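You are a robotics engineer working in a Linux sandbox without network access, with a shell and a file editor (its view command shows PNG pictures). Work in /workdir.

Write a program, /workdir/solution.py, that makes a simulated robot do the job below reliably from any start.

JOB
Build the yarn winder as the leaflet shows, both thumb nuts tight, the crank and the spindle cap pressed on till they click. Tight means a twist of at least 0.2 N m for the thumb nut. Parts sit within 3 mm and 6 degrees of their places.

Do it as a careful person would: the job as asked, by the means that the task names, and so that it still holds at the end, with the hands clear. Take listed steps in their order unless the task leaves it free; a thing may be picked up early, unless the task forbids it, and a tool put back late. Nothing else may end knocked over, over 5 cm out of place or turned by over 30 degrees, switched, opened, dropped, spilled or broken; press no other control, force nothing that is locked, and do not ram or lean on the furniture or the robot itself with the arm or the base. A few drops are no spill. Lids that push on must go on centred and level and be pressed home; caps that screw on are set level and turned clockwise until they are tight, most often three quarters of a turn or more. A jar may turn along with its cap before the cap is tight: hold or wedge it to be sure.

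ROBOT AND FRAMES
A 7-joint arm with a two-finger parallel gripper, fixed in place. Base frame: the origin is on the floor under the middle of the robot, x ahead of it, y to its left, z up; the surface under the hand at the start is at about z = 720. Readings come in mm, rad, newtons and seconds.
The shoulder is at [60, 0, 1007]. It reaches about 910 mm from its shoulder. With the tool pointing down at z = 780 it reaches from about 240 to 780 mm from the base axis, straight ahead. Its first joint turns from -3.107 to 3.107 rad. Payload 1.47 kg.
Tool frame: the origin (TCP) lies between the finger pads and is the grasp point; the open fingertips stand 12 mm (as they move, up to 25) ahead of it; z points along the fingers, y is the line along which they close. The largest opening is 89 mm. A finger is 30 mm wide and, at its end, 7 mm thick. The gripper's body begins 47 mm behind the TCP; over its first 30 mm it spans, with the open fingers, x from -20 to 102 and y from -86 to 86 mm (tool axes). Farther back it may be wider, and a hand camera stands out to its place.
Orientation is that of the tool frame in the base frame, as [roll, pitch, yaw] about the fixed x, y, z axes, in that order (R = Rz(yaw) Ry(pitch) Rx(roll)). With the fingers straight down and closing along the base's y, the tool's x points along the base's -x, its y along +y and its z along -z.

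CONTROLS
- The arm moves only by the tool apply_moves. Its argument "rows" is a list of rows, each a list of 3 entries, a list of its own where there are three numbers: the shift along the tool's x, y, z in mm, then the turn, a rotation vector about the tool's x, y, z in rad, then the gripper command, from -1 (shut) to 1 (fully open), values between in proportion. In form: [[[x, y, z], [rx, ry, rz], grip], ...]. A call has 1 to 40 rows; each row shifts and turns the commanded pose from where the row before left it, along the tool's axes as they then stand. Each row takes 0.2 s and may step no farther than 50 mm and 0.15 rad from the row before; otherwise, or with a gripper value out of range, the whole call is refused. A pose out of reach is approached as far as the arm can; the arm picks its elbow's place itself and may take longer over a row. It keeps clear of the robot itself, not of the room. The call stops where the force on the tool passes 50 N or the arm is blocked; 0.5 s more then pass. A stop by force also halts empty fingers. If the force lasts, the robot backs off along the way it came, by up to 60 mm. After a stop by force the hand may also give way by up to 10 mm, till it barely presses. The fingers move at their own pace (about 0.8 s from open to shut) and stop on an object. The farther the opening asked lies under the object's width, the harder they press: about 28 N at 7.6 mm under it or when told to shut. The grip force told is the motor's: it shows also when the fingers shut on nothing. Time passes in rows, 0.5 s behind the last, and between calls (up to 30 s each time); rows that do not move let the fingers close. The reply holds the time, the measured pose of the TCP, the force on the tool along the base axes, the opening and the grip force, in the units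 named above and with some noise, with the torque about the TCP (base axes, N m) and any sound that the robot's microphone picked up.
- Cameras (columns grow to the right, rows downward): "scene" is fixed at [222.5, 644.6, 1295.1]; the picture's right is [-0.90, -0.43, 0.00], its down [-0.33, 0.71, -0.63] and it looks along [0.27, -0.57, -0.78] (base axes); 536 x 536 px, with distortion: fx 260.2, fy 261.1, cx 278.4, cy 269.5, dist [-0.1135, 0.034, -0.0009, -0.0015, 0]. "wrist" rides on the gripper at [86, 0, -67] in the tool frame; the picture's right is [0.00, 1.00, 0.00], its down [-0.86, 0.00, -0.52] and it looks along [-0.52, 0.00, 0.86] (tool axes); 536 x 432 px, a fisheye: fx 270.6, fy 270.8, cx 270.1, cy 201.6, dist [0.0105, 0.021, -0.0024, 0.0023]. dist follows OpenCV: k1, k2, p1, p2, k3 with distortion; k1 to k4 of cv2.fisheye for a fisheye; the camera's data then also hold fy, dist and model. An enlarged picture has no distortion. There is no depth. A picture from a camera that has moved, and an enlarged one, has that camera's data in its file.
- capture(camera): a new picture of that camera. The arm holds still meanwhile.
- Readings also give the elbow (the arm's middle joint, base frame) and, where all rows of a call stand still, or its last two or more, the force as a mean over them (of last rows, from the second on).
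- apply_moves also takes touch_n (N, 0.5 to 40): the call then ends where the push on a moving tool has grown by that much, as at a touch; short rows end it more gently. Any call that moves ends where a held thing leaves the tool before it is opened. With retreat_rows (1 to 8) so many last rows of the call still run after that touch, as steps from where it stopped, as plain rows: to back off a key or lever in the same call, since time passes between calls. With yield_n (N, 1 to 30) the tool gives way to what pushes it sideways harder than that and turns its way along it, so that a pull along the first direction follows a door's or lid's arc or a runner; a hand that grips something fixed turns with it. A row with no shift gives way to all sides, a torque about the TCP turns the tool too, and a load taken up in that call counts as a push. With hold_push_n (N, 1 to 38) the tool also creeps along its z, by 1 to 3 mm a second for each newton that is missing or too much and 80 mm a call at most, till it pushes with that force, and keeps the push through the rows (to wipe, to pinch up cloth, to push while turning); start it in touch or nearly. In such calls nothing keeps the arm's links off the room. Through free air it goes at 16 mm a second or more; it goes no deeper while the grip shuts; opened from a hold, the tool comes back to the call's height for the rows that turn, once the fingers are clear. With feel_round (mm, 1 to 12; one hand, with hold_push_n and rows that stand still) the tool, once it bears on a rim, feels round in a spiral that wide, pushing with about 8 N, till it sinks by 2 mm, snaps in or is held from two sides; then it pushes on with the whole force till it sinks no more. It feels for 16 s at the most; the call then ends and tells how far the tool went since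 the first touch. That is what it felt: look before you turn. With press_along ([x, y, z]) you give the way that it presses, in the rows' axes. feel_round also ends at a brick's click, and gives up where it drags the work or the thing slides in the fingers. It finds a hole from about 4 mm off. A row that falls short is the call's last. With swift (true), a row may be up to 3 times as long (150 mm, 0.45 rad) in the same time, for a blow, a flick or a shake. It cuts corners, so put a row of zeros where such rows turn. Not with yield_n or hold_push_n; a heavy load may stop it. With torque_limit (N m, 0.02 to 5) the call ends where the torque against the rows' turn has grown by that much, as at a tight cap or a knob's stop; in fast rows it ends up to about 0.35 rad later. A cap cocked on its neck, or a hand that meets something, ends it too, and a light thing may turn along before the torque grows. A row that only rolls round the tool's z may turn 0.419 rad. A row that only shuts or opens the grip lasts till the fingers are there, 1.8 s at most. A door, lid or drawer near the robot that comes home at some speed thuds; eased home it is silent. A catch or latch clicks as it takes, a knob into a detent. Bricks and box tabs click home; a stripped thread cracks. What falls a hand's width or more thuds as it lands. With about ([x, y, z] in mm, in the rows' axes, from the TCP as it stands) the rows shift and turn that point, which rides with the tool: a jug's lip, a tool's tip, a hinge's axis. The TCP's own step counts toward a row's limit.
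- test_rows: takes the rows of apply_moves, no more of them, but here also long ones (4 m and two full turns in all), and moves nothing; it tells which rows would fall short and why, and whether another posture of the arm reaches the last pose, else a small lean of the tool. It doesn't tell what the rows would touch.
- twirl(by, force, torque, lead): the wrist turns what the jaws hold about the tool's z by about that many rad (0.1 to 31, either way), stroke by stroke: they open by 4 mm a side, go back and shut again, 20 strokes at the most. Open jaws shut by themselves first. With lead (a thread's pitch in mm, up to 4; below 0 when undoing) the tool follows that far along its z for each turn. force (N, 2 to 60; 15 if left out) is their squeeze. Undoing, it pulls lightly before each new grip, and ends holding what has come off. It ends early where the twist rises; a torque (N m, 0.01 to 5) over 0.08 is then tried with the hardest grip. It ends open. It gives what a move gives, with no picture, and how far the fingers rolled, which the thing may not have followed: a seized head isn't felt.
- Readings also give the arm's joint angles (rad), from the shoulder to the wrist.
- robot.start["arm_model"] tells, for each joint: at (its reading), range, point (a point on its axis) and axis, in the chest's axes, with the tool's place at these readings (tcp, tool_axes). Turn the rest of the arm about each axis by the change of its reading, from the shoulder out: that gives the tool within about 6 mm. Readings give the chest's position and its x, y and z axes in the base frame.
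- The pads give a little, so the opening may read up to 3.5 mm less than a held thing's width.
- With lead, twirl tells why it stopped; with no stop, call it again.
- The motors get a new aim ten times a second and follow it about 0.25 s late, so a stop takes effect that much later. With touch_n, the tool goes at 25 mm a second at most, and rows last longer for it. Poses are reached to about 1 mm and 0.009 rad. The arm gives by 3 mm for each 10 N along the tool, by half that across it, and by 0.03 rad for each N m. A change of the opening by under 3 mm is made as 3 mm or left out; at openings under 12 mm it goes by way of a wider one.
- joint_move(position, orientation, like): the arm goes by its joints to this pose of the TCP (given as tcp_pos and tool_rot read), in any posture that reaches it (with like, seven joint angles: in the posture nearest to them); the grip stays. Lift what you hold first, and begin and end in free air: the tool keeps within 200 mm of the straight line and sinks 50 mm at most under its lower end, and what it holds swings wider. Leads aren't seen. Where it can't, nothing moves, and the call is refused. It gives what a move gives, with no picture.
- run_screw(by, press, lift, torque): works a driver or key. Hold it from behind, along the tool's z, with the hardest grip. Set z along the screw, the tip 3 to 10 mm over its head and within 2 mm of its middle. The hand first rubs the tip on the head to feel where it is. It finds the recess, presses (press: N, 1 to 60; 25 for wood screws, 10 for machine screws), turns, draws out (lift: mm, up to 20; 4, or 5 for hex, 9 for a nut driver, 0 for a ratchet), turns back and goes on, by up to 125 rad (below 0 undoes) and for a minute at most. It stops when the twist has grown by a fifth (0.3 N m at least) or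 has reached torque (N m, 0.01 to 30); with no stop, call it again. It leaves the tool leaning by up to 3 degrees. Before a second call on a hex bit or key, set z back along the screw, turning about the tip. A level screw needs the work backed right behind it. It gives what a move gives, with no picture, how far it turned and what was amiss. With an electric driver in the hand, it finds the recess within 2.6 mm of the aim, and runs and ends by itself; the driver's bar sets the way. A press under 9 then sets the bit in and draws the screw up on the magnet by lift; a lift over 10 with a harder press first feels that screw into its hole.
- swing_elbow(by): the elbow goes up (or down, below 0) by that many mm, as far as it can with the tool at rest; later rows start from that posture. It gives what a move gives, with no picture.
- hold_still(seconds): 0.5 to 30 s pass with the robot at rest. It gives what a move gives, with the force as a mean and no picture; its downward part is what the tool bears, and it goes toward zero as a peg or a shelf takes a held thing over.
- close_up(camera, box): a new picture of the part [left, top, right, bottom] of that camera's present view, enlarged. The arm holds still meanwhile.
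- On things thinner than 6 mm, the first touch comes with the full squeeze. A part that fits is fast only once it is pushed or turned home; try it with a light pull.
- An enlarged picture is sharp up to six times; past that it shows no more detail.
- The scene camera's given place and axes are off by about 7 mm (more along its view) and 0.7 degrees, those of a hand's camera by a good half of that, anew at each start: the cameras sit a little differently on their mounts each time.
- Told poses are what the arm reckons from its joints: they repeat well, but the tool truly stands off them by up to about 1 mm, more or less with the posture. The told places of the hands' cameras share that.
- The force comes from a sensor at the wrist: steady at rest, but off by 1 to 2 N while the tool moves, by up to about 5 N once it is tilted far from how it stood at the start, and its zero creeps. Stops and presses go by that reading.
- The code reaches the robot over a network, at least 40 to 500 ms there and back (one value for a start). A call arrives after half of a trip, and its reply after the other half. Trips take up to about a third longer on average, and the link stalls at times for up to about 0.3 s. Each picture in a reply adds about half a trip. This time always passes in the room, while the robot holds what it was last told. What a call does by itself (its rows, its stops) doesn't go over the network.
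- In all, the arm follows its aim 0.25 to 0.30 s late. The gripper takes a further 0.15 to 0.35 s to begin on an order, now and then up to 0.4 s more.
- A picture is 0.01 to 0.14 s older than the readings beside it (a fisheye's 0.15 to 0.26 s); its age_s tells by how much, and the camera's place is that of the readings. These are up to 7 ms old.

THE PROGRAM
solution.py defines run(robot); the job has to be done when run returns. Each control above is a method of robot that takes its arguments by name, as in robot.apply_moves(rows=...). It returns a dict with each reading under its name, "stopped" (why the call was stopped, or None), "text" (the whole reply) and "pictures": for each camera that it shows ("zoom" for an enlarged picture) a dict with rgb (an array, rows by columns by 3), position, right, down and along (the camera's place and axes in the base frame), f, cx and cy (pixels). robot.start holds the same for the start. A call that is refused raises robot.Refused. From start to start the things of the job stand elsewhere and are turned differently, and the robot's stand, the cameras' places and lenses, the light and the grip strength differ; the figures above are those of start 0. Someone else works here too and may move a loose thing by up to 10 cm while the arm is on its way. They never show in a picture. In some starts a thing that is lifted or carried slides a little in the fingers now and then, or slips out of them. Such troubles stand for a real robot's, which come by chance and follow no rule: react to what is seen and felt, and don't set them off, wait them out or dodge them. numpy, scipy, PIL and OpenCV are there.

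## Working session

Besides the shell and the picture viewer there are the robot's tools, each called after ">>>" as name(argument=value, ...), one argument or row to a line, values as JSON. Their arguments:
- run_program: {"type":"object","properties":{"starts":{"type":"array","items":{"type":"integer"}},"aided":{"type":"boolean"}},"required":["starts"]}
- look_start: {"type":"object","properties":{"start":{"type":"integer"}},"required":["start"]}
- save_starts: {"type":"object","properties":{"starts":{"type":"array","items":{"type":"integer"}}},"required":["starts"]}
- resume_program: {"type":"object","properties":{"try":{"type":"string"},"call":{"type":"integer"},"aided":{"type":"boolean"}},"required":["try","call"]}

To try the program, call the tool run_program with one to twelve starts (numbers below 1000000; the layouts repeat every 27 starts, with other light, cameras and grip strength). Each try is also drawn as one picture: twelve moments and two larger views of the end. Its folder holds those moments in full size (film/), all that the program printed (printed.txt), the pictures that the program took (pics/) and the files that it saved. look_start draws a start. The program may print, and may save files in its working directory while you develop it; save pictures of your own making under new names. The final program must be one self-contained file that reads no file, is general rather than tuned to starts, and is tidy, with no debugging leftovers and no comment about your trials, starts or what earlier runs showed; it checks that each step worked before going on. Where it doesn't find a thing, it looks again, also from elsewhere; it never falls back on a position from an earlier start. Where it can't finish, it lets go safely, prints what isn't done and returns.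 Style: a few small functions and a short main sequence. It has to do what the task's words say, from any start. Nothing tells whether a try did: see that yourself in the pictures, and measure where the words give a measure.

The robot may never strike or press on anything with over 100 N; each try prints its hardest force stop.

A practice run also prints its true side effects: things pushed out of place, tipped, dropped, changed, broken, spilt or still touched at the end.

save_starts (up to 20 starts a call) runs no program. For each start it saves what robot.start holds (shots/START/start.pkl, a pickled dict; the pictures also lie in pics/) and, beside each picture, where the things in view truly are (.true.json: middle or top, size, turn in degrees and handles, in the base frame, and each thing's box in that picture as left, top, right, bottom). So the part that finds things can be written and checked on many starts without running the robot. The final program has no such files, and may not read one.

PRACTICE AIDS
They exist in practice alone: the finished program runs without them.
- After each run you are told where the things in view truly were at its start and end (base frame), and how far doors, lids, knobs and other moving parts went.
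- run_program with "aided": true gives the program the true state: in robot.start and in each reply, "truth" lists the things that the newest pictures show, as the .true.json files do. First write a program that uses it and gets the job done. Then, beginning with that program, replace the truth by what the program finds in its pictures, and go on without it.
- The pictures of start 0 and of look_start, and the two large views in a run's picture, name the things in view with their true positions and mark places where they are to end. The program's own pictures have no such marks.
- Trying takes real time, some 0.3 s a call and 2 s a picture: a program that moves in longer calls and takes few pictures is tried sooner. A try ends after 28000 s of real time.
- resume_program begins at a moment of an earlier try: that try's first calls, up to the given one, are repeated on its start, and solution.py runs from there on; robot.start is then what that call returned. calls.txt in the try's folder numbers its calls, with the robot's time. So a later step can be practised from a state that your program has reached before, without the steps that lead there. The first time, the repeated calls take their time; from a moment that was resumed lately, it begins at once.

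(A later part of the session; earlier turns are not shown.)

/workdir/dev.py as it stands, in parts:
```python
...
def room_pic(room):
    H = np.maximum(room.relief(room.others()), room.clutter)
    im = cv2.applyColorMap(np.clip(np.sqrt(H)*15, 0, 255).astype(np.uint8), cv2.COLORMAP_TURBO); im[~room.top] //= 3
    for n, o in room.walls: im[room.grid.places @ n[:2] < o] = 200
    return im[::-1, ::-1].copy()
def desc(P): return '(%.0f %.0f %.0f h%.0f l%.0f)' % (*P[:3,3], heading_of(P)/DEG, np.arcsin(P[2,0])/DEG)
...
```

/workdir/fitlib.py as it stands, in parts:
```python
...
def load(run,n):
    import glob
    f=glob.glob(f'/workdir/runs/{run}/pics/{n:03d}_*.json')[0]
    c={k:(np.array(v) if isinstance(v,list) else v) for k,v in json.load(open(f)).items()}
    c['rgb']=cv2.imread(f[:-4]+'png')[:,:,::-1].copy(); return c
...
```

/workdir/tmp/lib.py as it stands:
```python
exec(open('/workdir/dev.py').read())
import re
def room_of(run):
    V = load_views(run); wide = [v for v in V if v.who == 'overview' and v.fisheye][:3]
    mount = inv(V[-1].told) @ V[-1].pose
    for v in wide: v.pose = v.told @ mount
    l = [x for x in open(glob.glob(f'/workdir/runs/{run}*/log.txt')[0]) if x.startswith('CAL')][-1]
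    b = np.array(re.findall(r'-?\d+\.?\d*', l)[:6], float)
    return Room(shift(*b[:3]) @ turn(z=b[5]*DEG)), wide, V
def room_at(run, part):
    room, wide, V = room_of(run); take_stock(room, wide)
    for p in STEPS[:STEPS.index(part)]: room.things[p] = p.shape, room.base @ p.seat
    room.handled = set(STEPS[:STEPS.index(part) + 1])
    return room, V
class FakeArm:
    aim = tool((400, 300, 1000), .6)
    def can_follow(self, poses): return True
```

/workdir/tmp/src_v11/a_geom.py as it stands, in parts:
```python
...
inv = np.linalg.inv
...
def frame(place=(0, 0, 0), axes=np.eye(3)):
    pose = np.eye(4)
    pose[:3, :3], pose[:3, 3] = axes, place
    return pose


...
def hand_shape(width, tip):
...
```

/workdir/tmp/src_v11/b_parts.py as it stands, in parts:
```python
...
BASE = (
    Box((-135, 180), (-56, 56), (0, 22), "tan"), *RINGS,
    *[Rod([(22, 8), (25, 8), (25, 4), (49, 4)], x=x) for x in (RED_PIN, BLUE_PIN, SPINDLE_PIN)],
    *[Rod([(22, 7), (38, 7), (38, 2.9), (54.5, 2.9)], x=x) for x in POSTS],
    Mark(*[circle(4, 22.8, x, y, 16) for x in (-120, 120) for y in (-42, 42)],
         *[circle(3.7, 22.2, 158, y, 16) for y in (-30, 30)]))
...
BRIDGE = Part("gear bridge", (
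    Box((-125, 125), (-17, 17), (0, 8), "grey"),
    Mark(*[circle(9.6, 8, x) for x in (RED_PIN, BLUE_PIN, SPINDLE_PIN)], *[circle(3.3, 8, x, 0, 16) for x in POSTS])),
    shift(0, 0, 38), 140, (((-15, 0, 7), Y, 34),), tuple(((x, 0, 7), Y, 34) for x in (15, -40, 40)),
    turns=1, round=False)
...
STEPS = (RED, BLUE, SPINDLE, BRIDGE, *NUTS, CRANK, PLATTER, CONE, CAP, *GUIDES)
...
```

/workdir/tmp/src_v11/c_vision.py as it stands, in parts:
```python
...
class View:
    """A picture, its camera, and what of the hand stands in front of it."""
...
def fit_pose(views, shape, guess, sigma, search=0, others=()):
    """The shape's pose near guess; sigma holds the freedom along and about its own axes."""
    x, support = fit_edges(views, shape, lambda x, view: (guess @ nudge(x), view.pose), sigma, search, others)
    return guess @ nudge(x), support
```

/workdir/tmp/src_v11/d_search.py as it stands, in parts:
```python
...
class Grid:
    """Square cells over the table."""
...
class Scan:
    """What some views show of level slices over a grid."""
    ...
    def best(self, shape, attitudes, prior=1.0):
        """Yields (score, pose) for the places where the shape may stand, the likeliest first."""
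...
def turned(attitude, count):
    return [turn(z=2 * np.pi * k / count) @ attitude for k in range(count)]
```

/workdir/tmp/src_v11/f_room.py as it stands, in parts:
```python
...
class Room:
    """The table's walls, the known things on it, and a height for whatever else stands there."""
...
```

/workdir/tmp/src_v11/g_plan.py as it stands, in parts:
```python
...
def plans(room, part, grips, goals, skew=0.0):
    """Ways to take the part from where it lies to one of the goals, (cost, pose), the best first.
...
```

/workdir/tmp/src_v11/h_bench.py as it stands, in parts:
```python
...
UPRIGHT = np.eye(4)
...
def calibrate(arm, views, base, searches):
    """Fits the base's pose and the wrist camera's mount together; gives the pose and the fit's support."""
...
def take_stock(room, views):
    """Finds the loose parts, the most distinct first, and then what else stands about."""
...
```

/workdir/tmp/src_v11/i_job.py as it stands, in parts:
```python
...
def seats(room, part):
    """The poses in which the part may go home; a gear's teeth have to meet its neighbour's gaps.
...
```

View /workdir/tmp/a.png

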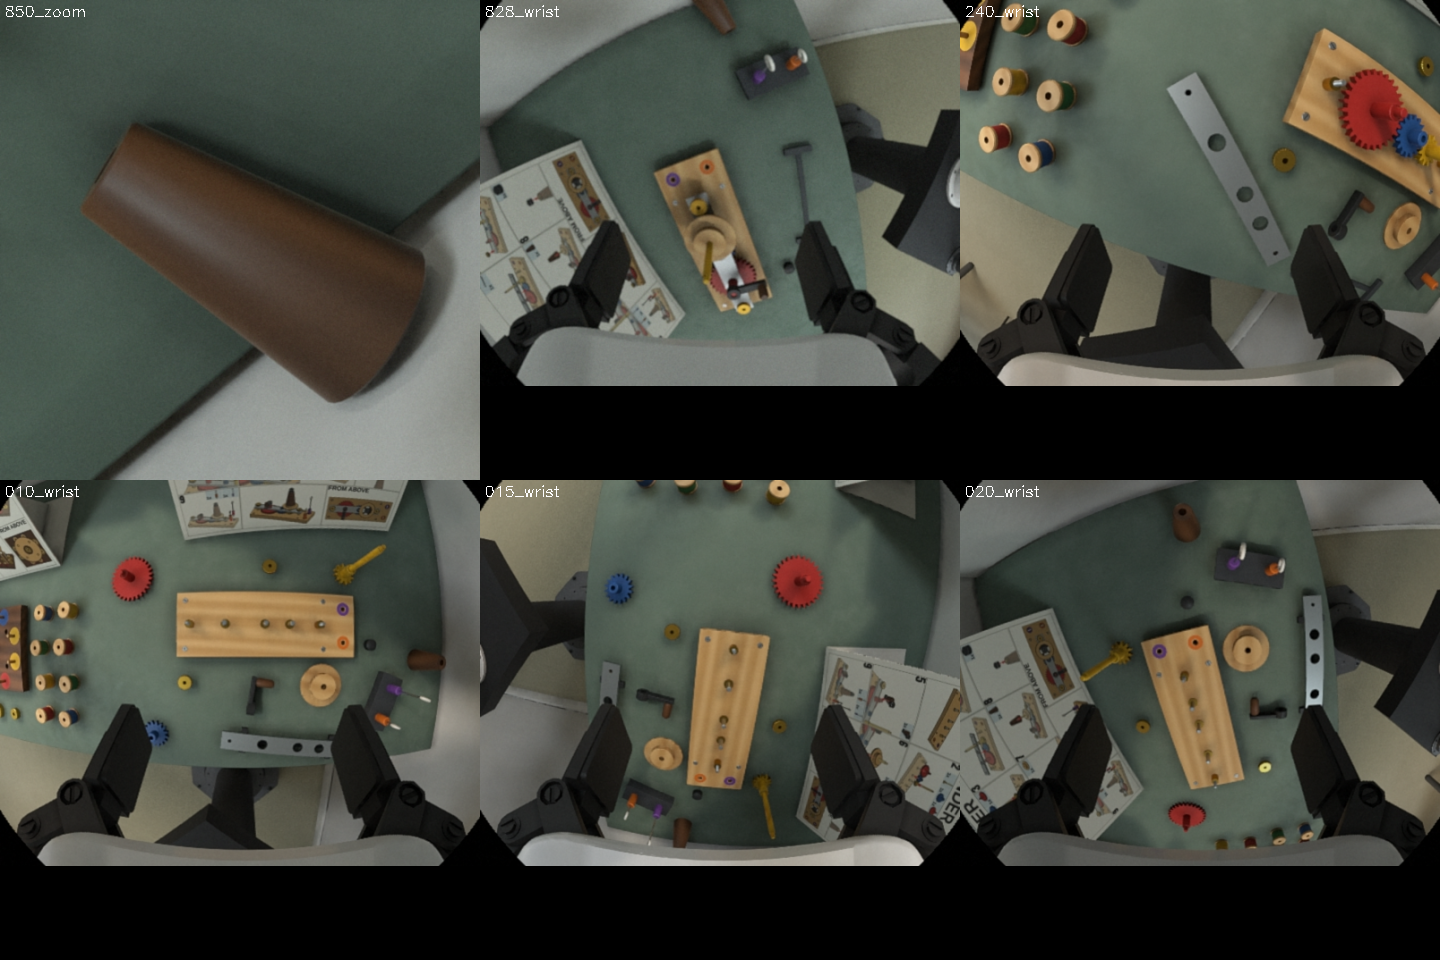

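```bash
cd /workdir && cat > tmp/lib2.py <<'EOF'
exec(open('/workdir/tmp/lib.py').read())
cam=frame((86,0,-67), np.c_[(0,1,0),(-.857,0,-.515),(-.515,0,.857)])
def P(run,name):
    f=f'/workdir/runs/{run}/pics/{name}.json'
    c = {k: (np.array(v) if isinstance(v, list) else v) for k, v in json.load(open(f)).items()}
    c['rgb'] = cv2.imread(f[:-4]+'png')[:, :, ::-1].copy(); return c
def surveyed(run):
    class A: mount=np.eye(4)
    V=lambda name, wide=None: View(P(run,name), np.eye(4), (), wide)
    w=V('006_wrist'); w.cover=[(hand_shape(89,12), w.told@inv(cam))]
    for score, guess in islice(Scan([w], Grid((w.told@inv(cam))[:3, 3], 450, 4)).best(BASE, turned(UPRIGHT, 60)), 1):
        base=fit_pose([w], BASE, guess, [8, 8, 6, 0, 0, 0.06], 14)[0]
    wide=[V(n+'_wrist') for n in ('010','015','020')]; near=[V(n+'_zoom',x) for n,x in zip(('011','016','021'),wide)]
    for a,b in zip(wide,near): a.cover=b.cover=[(hand_shape(89,12), a.told@inv(cam))]
    arm=A(); base,sup=calibrate(arm,near,base,(14,14,8,3))
    for v in wide: v.pose=v.told@arm.mount
    room=Room(base); take_stock(room,wide)
    print({getattr(k,'name',k):v[1][:2,3].round().tolist() for k,v in room.things.items()})
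    return room, arm.mount, wide
EOF
cat > tmp/t73.py <<'EOF'
exec(open('/workdir/tmp/lib2.py').read())
room,mount,wide=surveyed('039_start1022')
for p in STEPS[:3]: room.things[p] = p.shape, room.base @ p.seat
cv2.imwrite('/workdir/tmp/a.png',cv2.resize(room_pic(room),None,fx=1.5,fy=1.5))
for pl in plans(room,BRIDGE,BRIDGE.grips,seats(room,BRIDGE)): print(round(pl.cost,1),desc(pl.pick),desc(pl.place))
EOF
python3 tmp/t73.py; awk '{print $4}' runs/039_start1022/calls.txt | sed -n '120,260p' | uniq -c | awk '{printf "%s:%s ", $2, $1}'; ls runs/039_start1022/pics/*.png | sed 's/.*\///; s/.png//' | sort -n | tr '\n' ' ' | cut -c1-900
```

```text
{'base': [512.0, 427.0], 'tall yarn guide': [615.0, 159.0], 'block': [588.0, 147.0], 'short yarn guide': [560.0, 135.0], 'red gear': [414.0, 659.0], 'blue gear': [230.0, 417.0], 'cone platter': [522.0, 265.0], 'winding cone': [706.0, 145.0], 'gear bridge': [400.0, 221.0], 'rest': [400.0, 221.0], 'winder crank': [398.0, 329.0], 'left thumb nut': [606.0, 483.0], 'right thumb nut': [354.0, 443.0], 'spindle gear': [702.0, 377.0], 'spindle cap': [646.0, 247.0]}
7.5 (412 203 754 h-55 l0) (496 443 782 h135 l-0)
7.9 (408 209 754 h-55 l0) (501 438 782 h135 l-0)
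8.7 (415 199 754 h-55 l0) (493 446 782 h135 l-0)
10.3 (410 206 756 h-55 l-10) (499 440 784 h135 l-10)
10.6 (403 216 756 h-55 l-10) (507 431 784 h135 l-10)
11.0 (406 212 757 h-55 l-10) (504 435 785 h135 l-10)
apply_moves:3 hold_still:1 close_up:1 apply_moves:6 hold_still:1 close_up:1 apply_moves:1 hold_still:1 close_up:1 apply_moves:1 hold_still:1 capture:1 close_up:1 test_rows:1 apply_moves:2 hold_still:1 close_up:1 apply_moves:3 hold_still:1 close_up:1 apply_moves:3 swing_elbow:1 hold_still:1 close_up:1 apply_moves:2 swing_elbow:1 apply_moves:3 swing_elbow:1 hold_still:1 close_up:1 apply_moves:1 swing_elbow:1 apply_moves:5 swing_elbow:1 apply_moves:2 swing_elbow:1 apply_moves:1 swing_elbow:1 hold_still:1 close_up:1 apply_moves:2 hold_still:1 capture:1 apply_moves:1 hold_still:1 close_up:1 apply_moves:1 swing_elbow:1 hold_still:1 close_up:1 apply_moves:2 swing_elbow:1 apply_moves:6 swing_elbow:1 apply_moves:1 swing_elbow:1 apply_moves:2 hold_still:1 capture:1 apply_moves:1 hold_still:1 close_up:1 apply_moves:1 hold_still:1 close_up:1 test_rows:10 apply_moves:2 swing_elbow:1 hold_still:1 close_up:1 apply_moves:1 swing_elbow:1 apply_moves:2 hold_still:1 close_up:1 apply_moves:3 swing_elbow:1 hold_still:1 close_up:1 apply_moves:1 swing_elbow:1 apply_moves:5 swing_elbow:1 apply_moves:1 swing_elbow:1 hold_still:1 close_up:1 test_rows:9 000_scene 000_wrist 006_wrist 010_wrist 011_zoom 015_wrist 016_zoom 020_wrist 021_zoom 025_zoom 029_zoom 033_zoom 036_zoom 040_wrist 041_zoom 047_zoom 054_zoom 060_zoom 066_zoom 077_zoom 081_zoom 085_wrist 086_zoom 092_zoom 098_zoom 104_zoom 109_zoom 118_zoom 122_zoom 125_wrist 126_zoom 132_zoom 138_zoom 143_zoom 149_zoom 158_zoom 161_zoom 165_wrist 166_zoom 172_zoom 177_zoom 184_zoom 193_zoom 210_zoom 214_wrist 218_zoom 222_zoom 240_wrist 243_zoom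 247_zoom 263_zoom 269_zoom 275_zoom 288_zoom 305_zoom 311_zoom 317_zoom 330_zoom 346_zoom 353_zoom 359_zoom 372_zoom 388_zoom 394_zoom 401_zoom 413_zoom 430_zoom 436_zoom 442_zoom 455_zoom 471_zoom 477_zoom 483_zoom 496_zoom 512_zoom 518_zoom 525_zoom 537_zoom 553_zoom 560_zoom 566_zoom 578_zoom 595_zoom 601_zoom 607_zoom 619_zoom 644_zoom 660_zoom 666_zoom 673_zoom 685_zoom 701_zoom 707_zoom 714_zoom 726_zoom 742_zoom 748_zoom 755_zoom 767_zo
```

View /workdir/tmp/a.png

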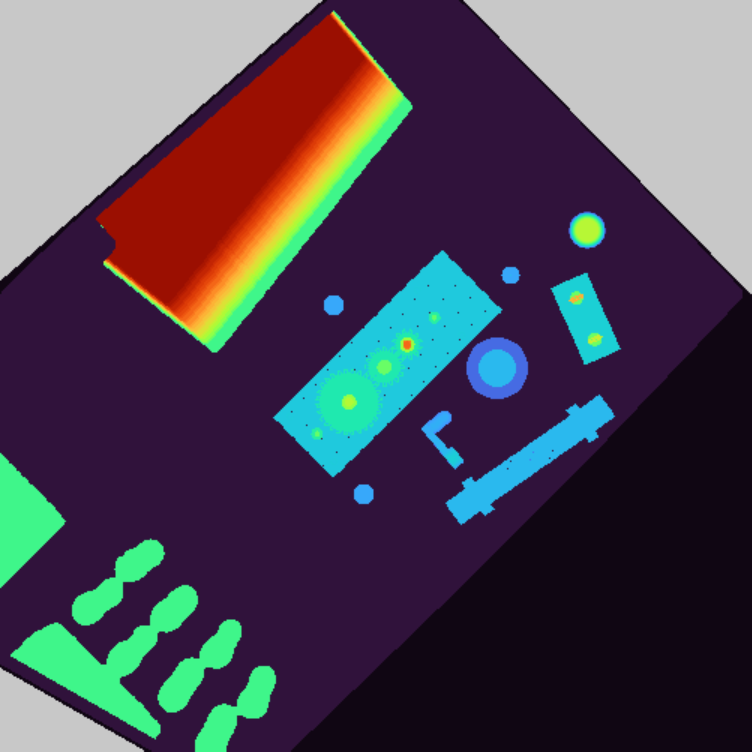

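```bash
cd /workdir; md5sum solution.py; ls; wc -l src/*.py; cat build.sh; ls runs | tail -15
```

```text
68b0876e9e68f4f27e2ab393eb877082  solution.py
__pycache__
brief.py
build.sh
dev.py
fitlib.py
lg.sh
lib0.py
lib1.py
mont.py
pics
runs
shots
show.sh
solution.py
src
start0
tmp
z_dev.py
  231 src/a_geom.py
   95 src/b_parts.py
  165 src/c_vision.py
  125 src/d_search.py
  177 src/e_arm.py
  148 src/f_room.py
  108 src/g_plan.py
  408 src/h_bench.py
  471 src/i_job.py
 1928 total
#!/bin/bash
# build.sh [final | 'python line for the dev hooks']
cd /workdir
if [ "$1" = final ]; then cat src/[a-y]_*.py > solution.py; else cat src/[a-y]_*.py z_dev.py | sed "s|^#DROPLINE|$1|" > solution.py; fi
python3 -m py_compile solution.py && python3 -m pyflakes solution.py 2>/dev/null; wc -l solution.py
038_start1012
038_start205
038_start5
039_start1017
039_start1018
039_start1019
039_start1020
039_start1021
039_start1022
039_start1023
039_start1024
039_start1025
039_start1026
039_start2001
039_start2011
```

```bash
cd /workdir; cat src/i_job.py
```

```text
# ---------------------------------------------------------------- handling parts

# Offsets (x + iy) at which a part is tried on its seat.
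SPOTS = np.r_[0, 0, 0.9 * np.exp(60j * DEG * np.array([0, 3, 1, 4, 2, 5])), 1.7 * np.exp(150j * DEG * np.arange(12))]


def seats(room, part):
    """The poses in which the part may go home; a gear's teeth have to meet its neighbour's gaps.

    A guide that has fallen over may first be stood in its hole in any turn.
    """
    seat = room.base @ part.seat
    mate = {BLUE: RED, SPINDLE: BLUE}.get(part)
    if mate:
        mate_turn = yaw(inv(room.base) @ room.things[mate][1])
        seat = seat @ turn(z=np.pi + (np.pi - mate_turn * mate.turns) / part.turns)
    poses = [(0, seat @ turn(z=2 * np.pi * k / part.turns)) for k in range(part.turns)]
    if part in GUIDES and room.things[part][1][2, 2] < 0.9:
        poses += [(5, seat @ way) for way in turned(UPRIGHT, 24)]
    return poses


def spare_places(room, part, attitude):
    """Poses on free stretches of the table, well within reach, as (cost, pose)."""
    taken = ~room.top | (np.maximum(room.relief(room.others(part)), room.clutter) > 1)
    free, reach = distance_to(taken, room.grid.cell), norm(room.grid.places - SHOULDER[:2], axis=2)
    merit = np.minimum(free, 80) - abs(reach - 500) / 8 - norm(room.grid.places - room.base[:2, 3], axis=2) / 20
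    merit[free < 45] -= 100
    places, best = [], merit.max()
    for _ in range(5):
        cell = np.unravel_index(merit.argmax(), merit.shape)
        spot = room.grid.places[cell]
        ways = [shift(*spot - middle(part, way)[:2], TABLE) @ way for way in turned(attitude, 24)]
        places += [((best - merit[cell]) / 20, way) for way in ways
                   if extent(part)[1] < 100 or free[room.grid.cells(carry(way, skin(part.shape, 4)))].min() > 6]
        merit[norm(room.grid.places - spot, axis=2) < 60] = -np.inf
    return places


def attitudes(part):
    """The ways in which the part can be set down, the most upright first."""
    tipping = [resting(part, turn(y=tilt * DEG)) for tilt in part.tipping]
    return sorted(fallen(part) + tipping, key=lambda way: -way[2, 2])


def fit_for_next(room, part, places):
    """Those places from which the hand can take the part on: to its seat, or at least nearer to upright."""
    space, there = Space(room, room.others(part)), places[0][1]
    if there[2, 2] > 0.99 or part in GUIDES:
        options = [(cost + easiest(seats(room, part), grasp, width, space)[0], width, grasp)
                   for cost, width, grasp in grasps(room, part, part.grips, (there, room.base @ part.seat))]
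    else:
        spot = shift(*there[:2, 3], TABLE + 12 * (part in SQUAT))
        better = [spot @ way for way in attitudes(part) if way[2, 2] > there[2, 2] + 0.3]
        options = next(filter(None, (list(grasps(room, part, part.grips + part.spare_grips, (there, goal)))
                                     for goal in better)), [])
    options = sorted(options, key=lambda option: option[0])[:12]
    rated = [(cost + min([more + easiest([(0, pose)], grasp, width, space)[0] for more, width, grasp in options],
                         default=np.inf), pose) for cost, pose in places]
    return [place for place in rated if place[0] < np.inf]


def choose(arm, room, part, grips, goals, skew=0.0):
    """The best plan that the arm can follow, or None."""
    for plan in plans(room, part, grips, goals, skew) if goals else ():
        over = [shift(z=60) @ plan.pick, plan.pick, shift(z=80) @ plan.pick,
                shift(z=part.entry + 30) @ plan.place, plan.place]
        if arm.can_follow([pose for a, b in zip([arm.aim, *over], over) for pose in between(a, b, 4)]):
            return plan
    return None


def hover(arm, room, pose):
    """Takes the tool straight over the pose."""
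    approach(arm, room, pose)
    arm.line(frame((*pose[:2, 3], arm.aim[2, 3]), pose[:3, :3]))


def reach_down(arm, room, pose):
    hover(arm, room, pose)
    if not arm.line(pose, 1 / 9, touch_n=6) and arm.pose[2, 3] > pose[2, 3] + 2:
        room.failures.append(pose)
        raise Trouble("the hand met something")


def still_there(arm, room, part, pose, within):
    """The part's pose in a new look; only a shift across the line of sight is sure enough to count."""
    view = close_look(arm, part, pose)
    again, support = fit_part([view], room, part, pose, 3)
    ray = unit(middle(part, pose) - view.pose[:3, 3])
    if support < 0.25 or norm(np.cross(middle(part, again) - middle(part, pose), ray)) > within:
        raise Trouble("it has moved")
    return again


def take(arm, room, part, plan):
    """Grasps the part, looking at it again on the way down and before closing."""
    planned = room.things[part][1]
    room.failures.append(plan.pick)
    arm.set_fingers(plan.opening)
    approach(arm, room, plan.pick @ shift(z=-75))
    pose = still_there(arm, room, part, planned, 5)
    reach_down(arm, room, pose @ inv(planned) @ plan.pick)
    pose = still_there(arm, room, part, pose, 2)
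    room.handled.add(part)
    arm.set_fingers(0)
    if not (1.7 if part in GUIDES else plan.width - 5) < arm.width < plan.width + 3:
        arm.set_fingers(plan.opening)
        raise Trouble("the grasp missed")
    del room.things[part], room.failures[-1]
    room.origins[part] = pose
    held = inv(arm.pose) @ plan.swing @ pose
    arm.part, arm.part_width, arm.clicked = part, arm.width, False
    arm.held = shift(y=(inv(plan.pick) @ plan.swing @ planned)[1, 3] - held[1, 3]) @ held


def measure_held(arm, room):
    """Fits the part as it sits between the pads, where it may have slid down or swung.

    Its size in the picture says little about its distance, so a shift along the ray is fitted but not kept.
    """
    part, pads, down = arm.part, shift(z=15), unit(-arm.pose[2, :3] * (1, 0, 1))
    view = close_look(arm, part, shift(z=-4) @ arm.pose @ arm.held, 38)
    ray = unit(middle(part, arm.pose @ arm.held) - view.pose[:3, 3])

    def fit(held, search):
        moved = lambda x: shift(*x[:3] @ [down, Y, np.cross(Y, down)]) @ pads @ turn(*x[3:6]) @ inv(pads) @ held
        sigma = [2, 0.3, 0.5, 0.004, 0.03, 0.003 if part.round else 0.01, 1.5]
        poses = lambda x, view: (shift(*x[6] * ray) @ arm.pose @ moved(x), view.pose)
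        x, support = fit_edges([view], part.shape, poses, sigma, search, room.others())
        return moved(x), support

    fits = [(*fit(shift(*slide * down) @ arm.held, 4), slide) for slide in (0, 4, 8, 12)]
    held, support = fit(max(fits, key=lambda entry: entry[1] - entry[2] / 200)[0], 3)
    if support > 0.3:
        arm.held = held


def sighted(arm, room, part, seat):
    """The seat as the camera sees it from here, by the thing that takes the part."""
    host = {CRANK: RED, PLATTER: SPINDLE, CONE: SPINDLE, CAP: SPINDLE}.get(part, "base")
    shape, pose = room.things[host]
    if host != "base":
        pose = frame((room.base @ host.seat)[:3, 3], turn(z=yaw(pose))[:3, :3])
    view = arm.look(carry(seat, (0, 0, part.entry if part is not BRIDGE else 0)), 130)
    others = [*room.others(host), (part.shape, arm.pose @ arm.held)]
    x, support = fit_edges([view], shape, lambda x, view: (shift(*x) @ pose, view.pose), [0.7, 0.7, 0.3], 0, others)
    return shift(*x[:2]) @ seat if support > 0.3 else seat


def let_go(arm, room):
    part, arm.part = arm.part, None
    room.things[part] = part.shape, arm.pose @ arm.held
    arm.set_fingers(arm.width + 15)
    approach(arm, room, arm.aim)


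def gap_over(arm, seat):
    return (arm.pose @ arm.held)[2, 3] - seat[2, 3]


def lower(arm, seat, force):
    """Lowers the held part till it bears, at most a little past its seat; it creeps at first."""
    way = gap_over(arm, seat) + 3
    depths = np.r_[np.arange(1, min(way, 7)), np.arange(7, way, 2.5), way]
    arm.follow([shift(z=-depth) @ arm.aim for depth in depths], touch_n=force)


def set_down(arm, room, place):
    part = arm.part
    approach(arm, room, place @ inv(arm.held))
    measure_held(arm, room)
    hover(arm, room, place @ inv(arm.held))
    lower(arm, place, 4)
    let_go(arm, room)
    room.things[part] = part.shape, place
    if part in SQUAT:
        room.dropped.add(part)


def slides(room, part):
    """Level shifts that take the part into the open without sweeping over other things, as (cost, shift)."""
    points = carry(room.things[part][1], skin(part.shape, 4))
    heights = np.maximum(room.relief(room.others(part)), room.clutter) + 1000 * ~room.top
    room_round, found = distance_to(heights > 1, room.grid.cell), []
    for angle, length in product(range(0, 360, 15), (25, 40, 60, 85, 120)):
        way = carry(turn(z=angle * DEG), length * X)
        track = np.vstack([points + way * share for share in spread(4, length, 4) / length])
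        blocked = np.mean(heights[room.grid.cells(track)] > track[:, 2] - TABLE + 2) * length
        far = norm((points.mean(0) + way - SHOULDER)[:2])
        cramped = np.maximum(40 - room_round[room.grid.cells(points + way)], 0)
        found.append((30 * blocked + cramped.max() / 8 + cramped.mean() / 2 + max(far - 640, 0) / 8 + length / 50, way))
    return sorted(found, key=lambda entry: entry[0])[:24]


def slide_plan(room, part):
    """Where the shut fingers may bear on the part's top, and where they then take it."""
    points = carry(room.things[part][1], skin(part.shape, 2))
    top = points[points[:, 2] > points[:, 2].max() - 1.5]
    top, space, best = np.r_[top[:, :2].mean(0), top[:, 2].max()], Space(room, room.others(part)), (90, None, None)
    starts = [tool(top, bearing(top) + swing * DEG, lean * DEG) @ shift(13 * np.sign(lean), 0, -fingertip(0))
              for swing, lean in product(range(-150, 151, 15), (0, -15, 15, 30, 45))]
    for (cost, way), start in product(slides(room, part), sorted(starts, key=awkwardness)):
        cost += awkwardness(start)
        if cost < best[0]:
            cost += max(space.risk(limb_at(shift(*way * share) @ start, 0, 0)) for share in spread(0, 1, 0.2))
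            best = min(best, (cost, start, shift(*way) @ start), key=lambda entry: entry[0])
    return best[1:]


def slide_out(arm, room, part):
    """Slides a part that can't be grasped where it lies, with the shut fingers pressing lightly on it."""
    start, end = slide_plan(room, part)
    if start is None:
        raise Trouble("there is no way to grasp it")
    arm.set_fingers(0)
    reach_down(arm, room, shift(z=8) @ start)
    arm.line(shift(z=-6) @ start, 1 / 16, touch_n=2)
    arm.push(4, between(arm.aim, end @ inv(start) @ arm.aim, 1 / 20))
    room.things[part] = part.shape, end @ inv(start) @ room.things[part][1]
    room.handled.add(part)
    room.dropped.add(part)
    approach(arm, room, arm.aim)


def move_aside(arm, room, part):
    """Sets the part down in a free place: upright, or else as near to upright as can be.

    A squat part that is turned over may be let go a little over the table, as the fingers jut out under it.
    """
    here = room.things[part][1]
    for attitude in attitudes(part):
        places = spare_places(room, part, attitude)
        if places and (attitude[2, 2] < 0.1 or part.turns == 1):
            places = fit_for_next(room, part, places)
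        lifts = (0, 4, 8, 12, 16) if part in SQUAT and attitude[2, 2] > here[2, 2] + 0.3 else (0,)
        skews = (0, 25, -25, 45, -45) if part in RODS and max(attitude[2, 2], here[2, 2]) < 0.3 else (0,)
        for lift, skew in product(lifts, skews):
            goals = [(cost, shift(z=lift) @ pose) for cost, pose in places]
            if plan := choose(arm, room, part, part.grips + part.spare_grips, goals, skew * DEG):
                take(arm, room, part, plan)
                return set_down(arm, room, plan.result(here))
    return slide_out(arm, room, part)


def rock(arm, seat, angle):
    """Turns the held gear to and fro under a light push, so that its teeth find the gaps."""
    angles = np.r_[np.linspace(0, angle, 6), np.linspace(angle, -angle, 12)]
    arm.push(3, [seat @ turn(z=swing) @ inv(seat) @ arm.aim for swing in angles])


def slide_on(arm, room, seat):
    """Takes the held part down to its seat, or a nut to the start of its thread.

    Where it stands up on something, it is lifted a little and tried at spots round about.
    A nut always feels for its post, as it sits hardly lower on the thread than on the post's top.
    """
    part, level, lowest, tries = arm.part, arm.part.entry, arm.part.entry, 0
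    enough = 7.5 if part in NUTS else 4 if part in (CRANK, CAP) else 2
    while tries < len(SPOTS):
        arm.settle(shift(SPOTS[tries].real, SPOTS[tries].imag, level + 3) @ seat @ inv(arm.held))
        lower(arm, seat, 7)
        if part in NUTS:
            arm.push(8, feel_round=2)
        if gap_over(arm, seat) > enough:
            if part in (BLUE, SPINDLE) and 5 < gap_over(arm, seat) < 12:
                rock(arm, seat, np.pi / part.turns)
            elif tries % 7 == 2:
                arm.push(10, feel_round=3)
            elif tries % 7 == 1:
                measure_held(arm, room)
        tries += 1
        if norm((inv(seat) @ arm.pose @ arm.held)[:2, 3]) < 6:
            if gap_over(arm, seat) < enough:
                return
            level, tries = gap_over(arm, seat), 1 if gap_over(arm, seat) < lowest - 3 else tries
            lowest = min(lowest, level)
    raise Trouble("it does not go on")


def put_on(arm, room, part, plan):
    seat = plan.result(room.things[part][1])
    take(arm, room, part, plan)
    room.fast.discard(part)
    approach(arm, room, shift(z=part.entry + 12) @ seat @ inv(arm.held))
    measure_held(arm, room)
    reach_down(arm, room, shift(z=part.entry + 12) @ seat @ inv(arm.held))
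    seat = sighted(arm, room, part, seat)
    slide_on(arm, room, seat)
    if part in (CRANK, CAP) and not arm.clicked:
        arm.push(19)
    if part in (CRANK, CAP) and arm.clicked:
        room.fast.add(part)
    let_go(arm, room)
    room.things[part] = part.shape, shift(z=THREAD_START * (part in NUTS)) @ seat


# ---------------------------------------------------------------- fastening

def nut_grasp(seat, heading, lean):
    """The fingers round a nut, with their lowest corners 4 mm over the bridge."""
    return tool(carry(seat, (0, 0, 10)), heading, lean) @ shift(z=6 - 16 * np.tan(abs(lean)) - fingertip(26))


def nut_stroke(room, part, seat):
    """A long clockwise sweep of the hand round the nut that meets nothing, as poses."""
    space, sweeps = Space(room, room.others(part, BRIDGE)), []
    for lean in (0, -10, 10, -15, 15):
        poses = [nut_grasp(seat, bearing(seat[:3, 3]) + swing, lean * DEG) for swing in np.arange(2.8, -2.8, -0.1)]
        risks = [space.risk(limb_at(pose, 36, 26)) if awkwardness(pose) < np.inf else np.inf for pose in poses]
        for first, count in product(range(len(poses)), range(6, 25)):
            if first + count <= len(poses):
                cost = 40 / count + max(risks[first:first + count]) + abs(lean) / 10 + abs(first + count / 2 - 28) / 100
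                sweeps.append((cost, poses[first:first + count]))
    cost, sweep = min(sweeps, key=lambda entry: entry[0])
    if cost == np.inf:
        raise Trouble("there is no room to turn it")
    return sweep


def wind_back(arm, sweep):
    """Opens the fingers round the nut, goes back to the start of the sweep and shuts them.

    Gives the twist that the wrist read while they were open.
    """
    nearest = np.argmin([abs(wrap(heading_of(pose) - heading_of(arm.aim))) for pose in sweep])
    arm.set_fingers(36)
    arm.aim_here()
    arm.follow(sweep[nearest::-1])
    zero = arm.reply["wrist_torque"][2]
    arm.set_fingers(0)
    if not 22 < arm.width < 29:
        raise Trouble("it is not on its post")
    return zero


def peak_twist(arm, sweep):
    """Turns the nut in small steps till it takes 0.3 N m; gives the highest twist read."""
    zero, peak = wind_back(arm, sweep), 0.0
    for count, pose in enumerate(pose for a, b in zip(sweep, sweep[1:9]) for pose in between(a, b, 0.4)):
        arm.follow([pose])
        peak = max(peak, arm.reply["wrist_torque"][2] - zero)
        if peak >= 0.3 or count > 8 and peak < 0.08:
            break
    return peak


def screw_down(arm, room, part):
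    """Spins the nut down in long strokes and, once it resists, tightens it against the wrist's reading."""
    seat = frame((*room.things[part][1][:2, 3], TABLE + part.seat[2, 3]))
    sweep = nut_stroke(room, part, seat)
    sinking, peaks = [shift(z=-0.8 * k / len(sweep)) @ pose for k, pose in enumerate(sweep)], [0.0]
    arm.set_fingers(36)
    reach_down(arm, room, sweep[len(sweep) // 2])
    for _ in range(1000 // len(sweep)):
        if peaks[-1] < 0.18:
            wind_back(arm, sweep)
            if arm.follow(sinking, torque_limit=0.17):
                continue
        peaks.append(peak_twist(arm, sweep))
        if max(peaks) > 0.28 or sum(peak > 0.225 for peak in peaks) > 2:
            print(f"{part.name}: tight at {max(peaks):.2f} N m")
            arm.set_fingers(36)
            room.things[part] = part.shape, seat
            return room.fast.add(part)
    raise Trouble("it does not come tight")


def press_home(arm, room, part):
    """Presses on the part's top with the shut fingers till it clicks."""
    top = carry(room.things[part][1], (0, 0, 14 if part is CRANK else 18))
    arm.set_fingers(0)
    pose = tool(top + (fingertip(0) + 5) * Z, yaw(room.base) + np.pi / 2)
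    reach_down(arm, room, pose)
    arm.line(shift(z=-12) @ pose, 1 / 16, touch_n=4)
    for force in (20, 28, 36):
        if not arm.clicked:
            arm.push(force)
    if not arm.clicked:
        raise Trouble("it does not click")
    room.fast.add(part)


# ---------------------------------------------------------------- the job

def skew_on_seat(room, part):
    return wrap(yaw(inv(room.base @ part.seat) @ room.things[part][1]), 2 * np.pi / part.turns)


def height_on_seat(room, part):
    """How far the part stands over its seat, if it is in line with it and need not come off to be turned."""
    miss = inv(room.base @ part.seat) @ room.things[part][1]
    askew = part in (BRIDGE, *GUIDES) and abs(skew_on_seat(room, part)) > 4.5 * DEG
    return miss[2, 3] if norm(miss[:2, 3]) < 2.7 and miss[2, 2] > 0.99 and not askew else np.inf


def turn_crank(arm, room):
    """Turns the fitted crank, and the gears with it, a stage toward the way that it points in the leaflet."""
    axis, angle = room.base @ CRANK.seat, np.clip(-skew_on_seat(room, CRANK), -0.5, 0.5)
    plan = choose(arm, room, CRANK, CRANK.grips, [(0, room.things[CRANK][1] @ turn(z=angle))])
    if plan is None:
        raise Trouble("there is no room to turn it")
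    take(arm, room, CRANK, plan)
    arm.follow([axis @ turn(z=swing) @ inv(axis) @ arm.aim for swing in spread(0, angle, 0.05)])
    let_go(arm, room)


def make_safe(arm, room):
    """Puts down whatever the hand holds, and lifts the hand clear."""
    part = arm.part
    try:
        arm.check_hold()
        if part:
            attitude = resting(part, frame(axes=(arm.pose @ arm.held)[:3, :3]))
            places = spare_places(room, part, shift(z=4) @ attitude)
            pose = easiest(places, inv(arm.held), round(arm.part_width), Space(room, room.others()))[1]
            set_down(arm, room, shift(z=-4) @ (places[0][1] if pose is None else pose @ arm.held))
    except Slipped:
        arm.part = None
        room.things[part] = part.shape, shift(*(arm.pose @ arm.held)[:2, 3], TABLE)
        room.dropped.add(part)
    arm.set_fingers(max(arm.opening, arm.width + 8))
    approach(arm, room, shift(z=30) @ arm.aim)


def fit_on(arm, room, part):
    """Looks where the part is and takes it a stage on, till it is seen to be home and is fast."""
    troubles = []
    for _ in range(20):
        try:
            locate(arm, room, part)
            height = height_on_seat(room, part)
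            if part in NUTS and height < 8.5 and not (part in room.fast and height < 3):
                screw_down(arm, room, part)
            elif part in (CRANK, CAP) and height < 6 and part not in room.fast:
                press_home(arm, room, part)
            elif part is CRANK and height < 3 and abs(skew_on_seat(room, part)) > 3 * DEG:
                turn_crank(arm, room)
            elif -6 < height < 3:
                return
            elif plan := choose(arm, room, part, part.grips, seats(room, part)):
                put_on(arm, room, part, plan)
            else:
                move_aside(arm, room, part)
        except (Trouble, arm.robot.Refused) as trouble:
            print(f"{part.name}: {trouble}")
            troubles.append(str(trouble))
            make_safe(arm, room)
            if troubles.count(str(trouble)) > 3:
                break
    raise Trouble(f"the {part.name} could not be fitted")


def run(robot):
    arm, room, left = Arm(robot), None, list(STEPS)
    try:
        room = survey(arm)
        for part in STEPS:
            fit_on(arm, room, part)
            left.remove(part)
        for part in EXPOSED:
            fit_on(arm, room, part)
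        print("The yarn winder is built.")
    except (Trouble, robot.Refused) as trouble:
        print(f"Stopped: {trouble}. Not done: {', '.join(part.name for part in left) or 'the last check'}.")
    with suppress(robot.Refused):
        if room:
            make_safe(arm, room)
            approach(arm, room, shift(z=80) @ arm.aim)
```

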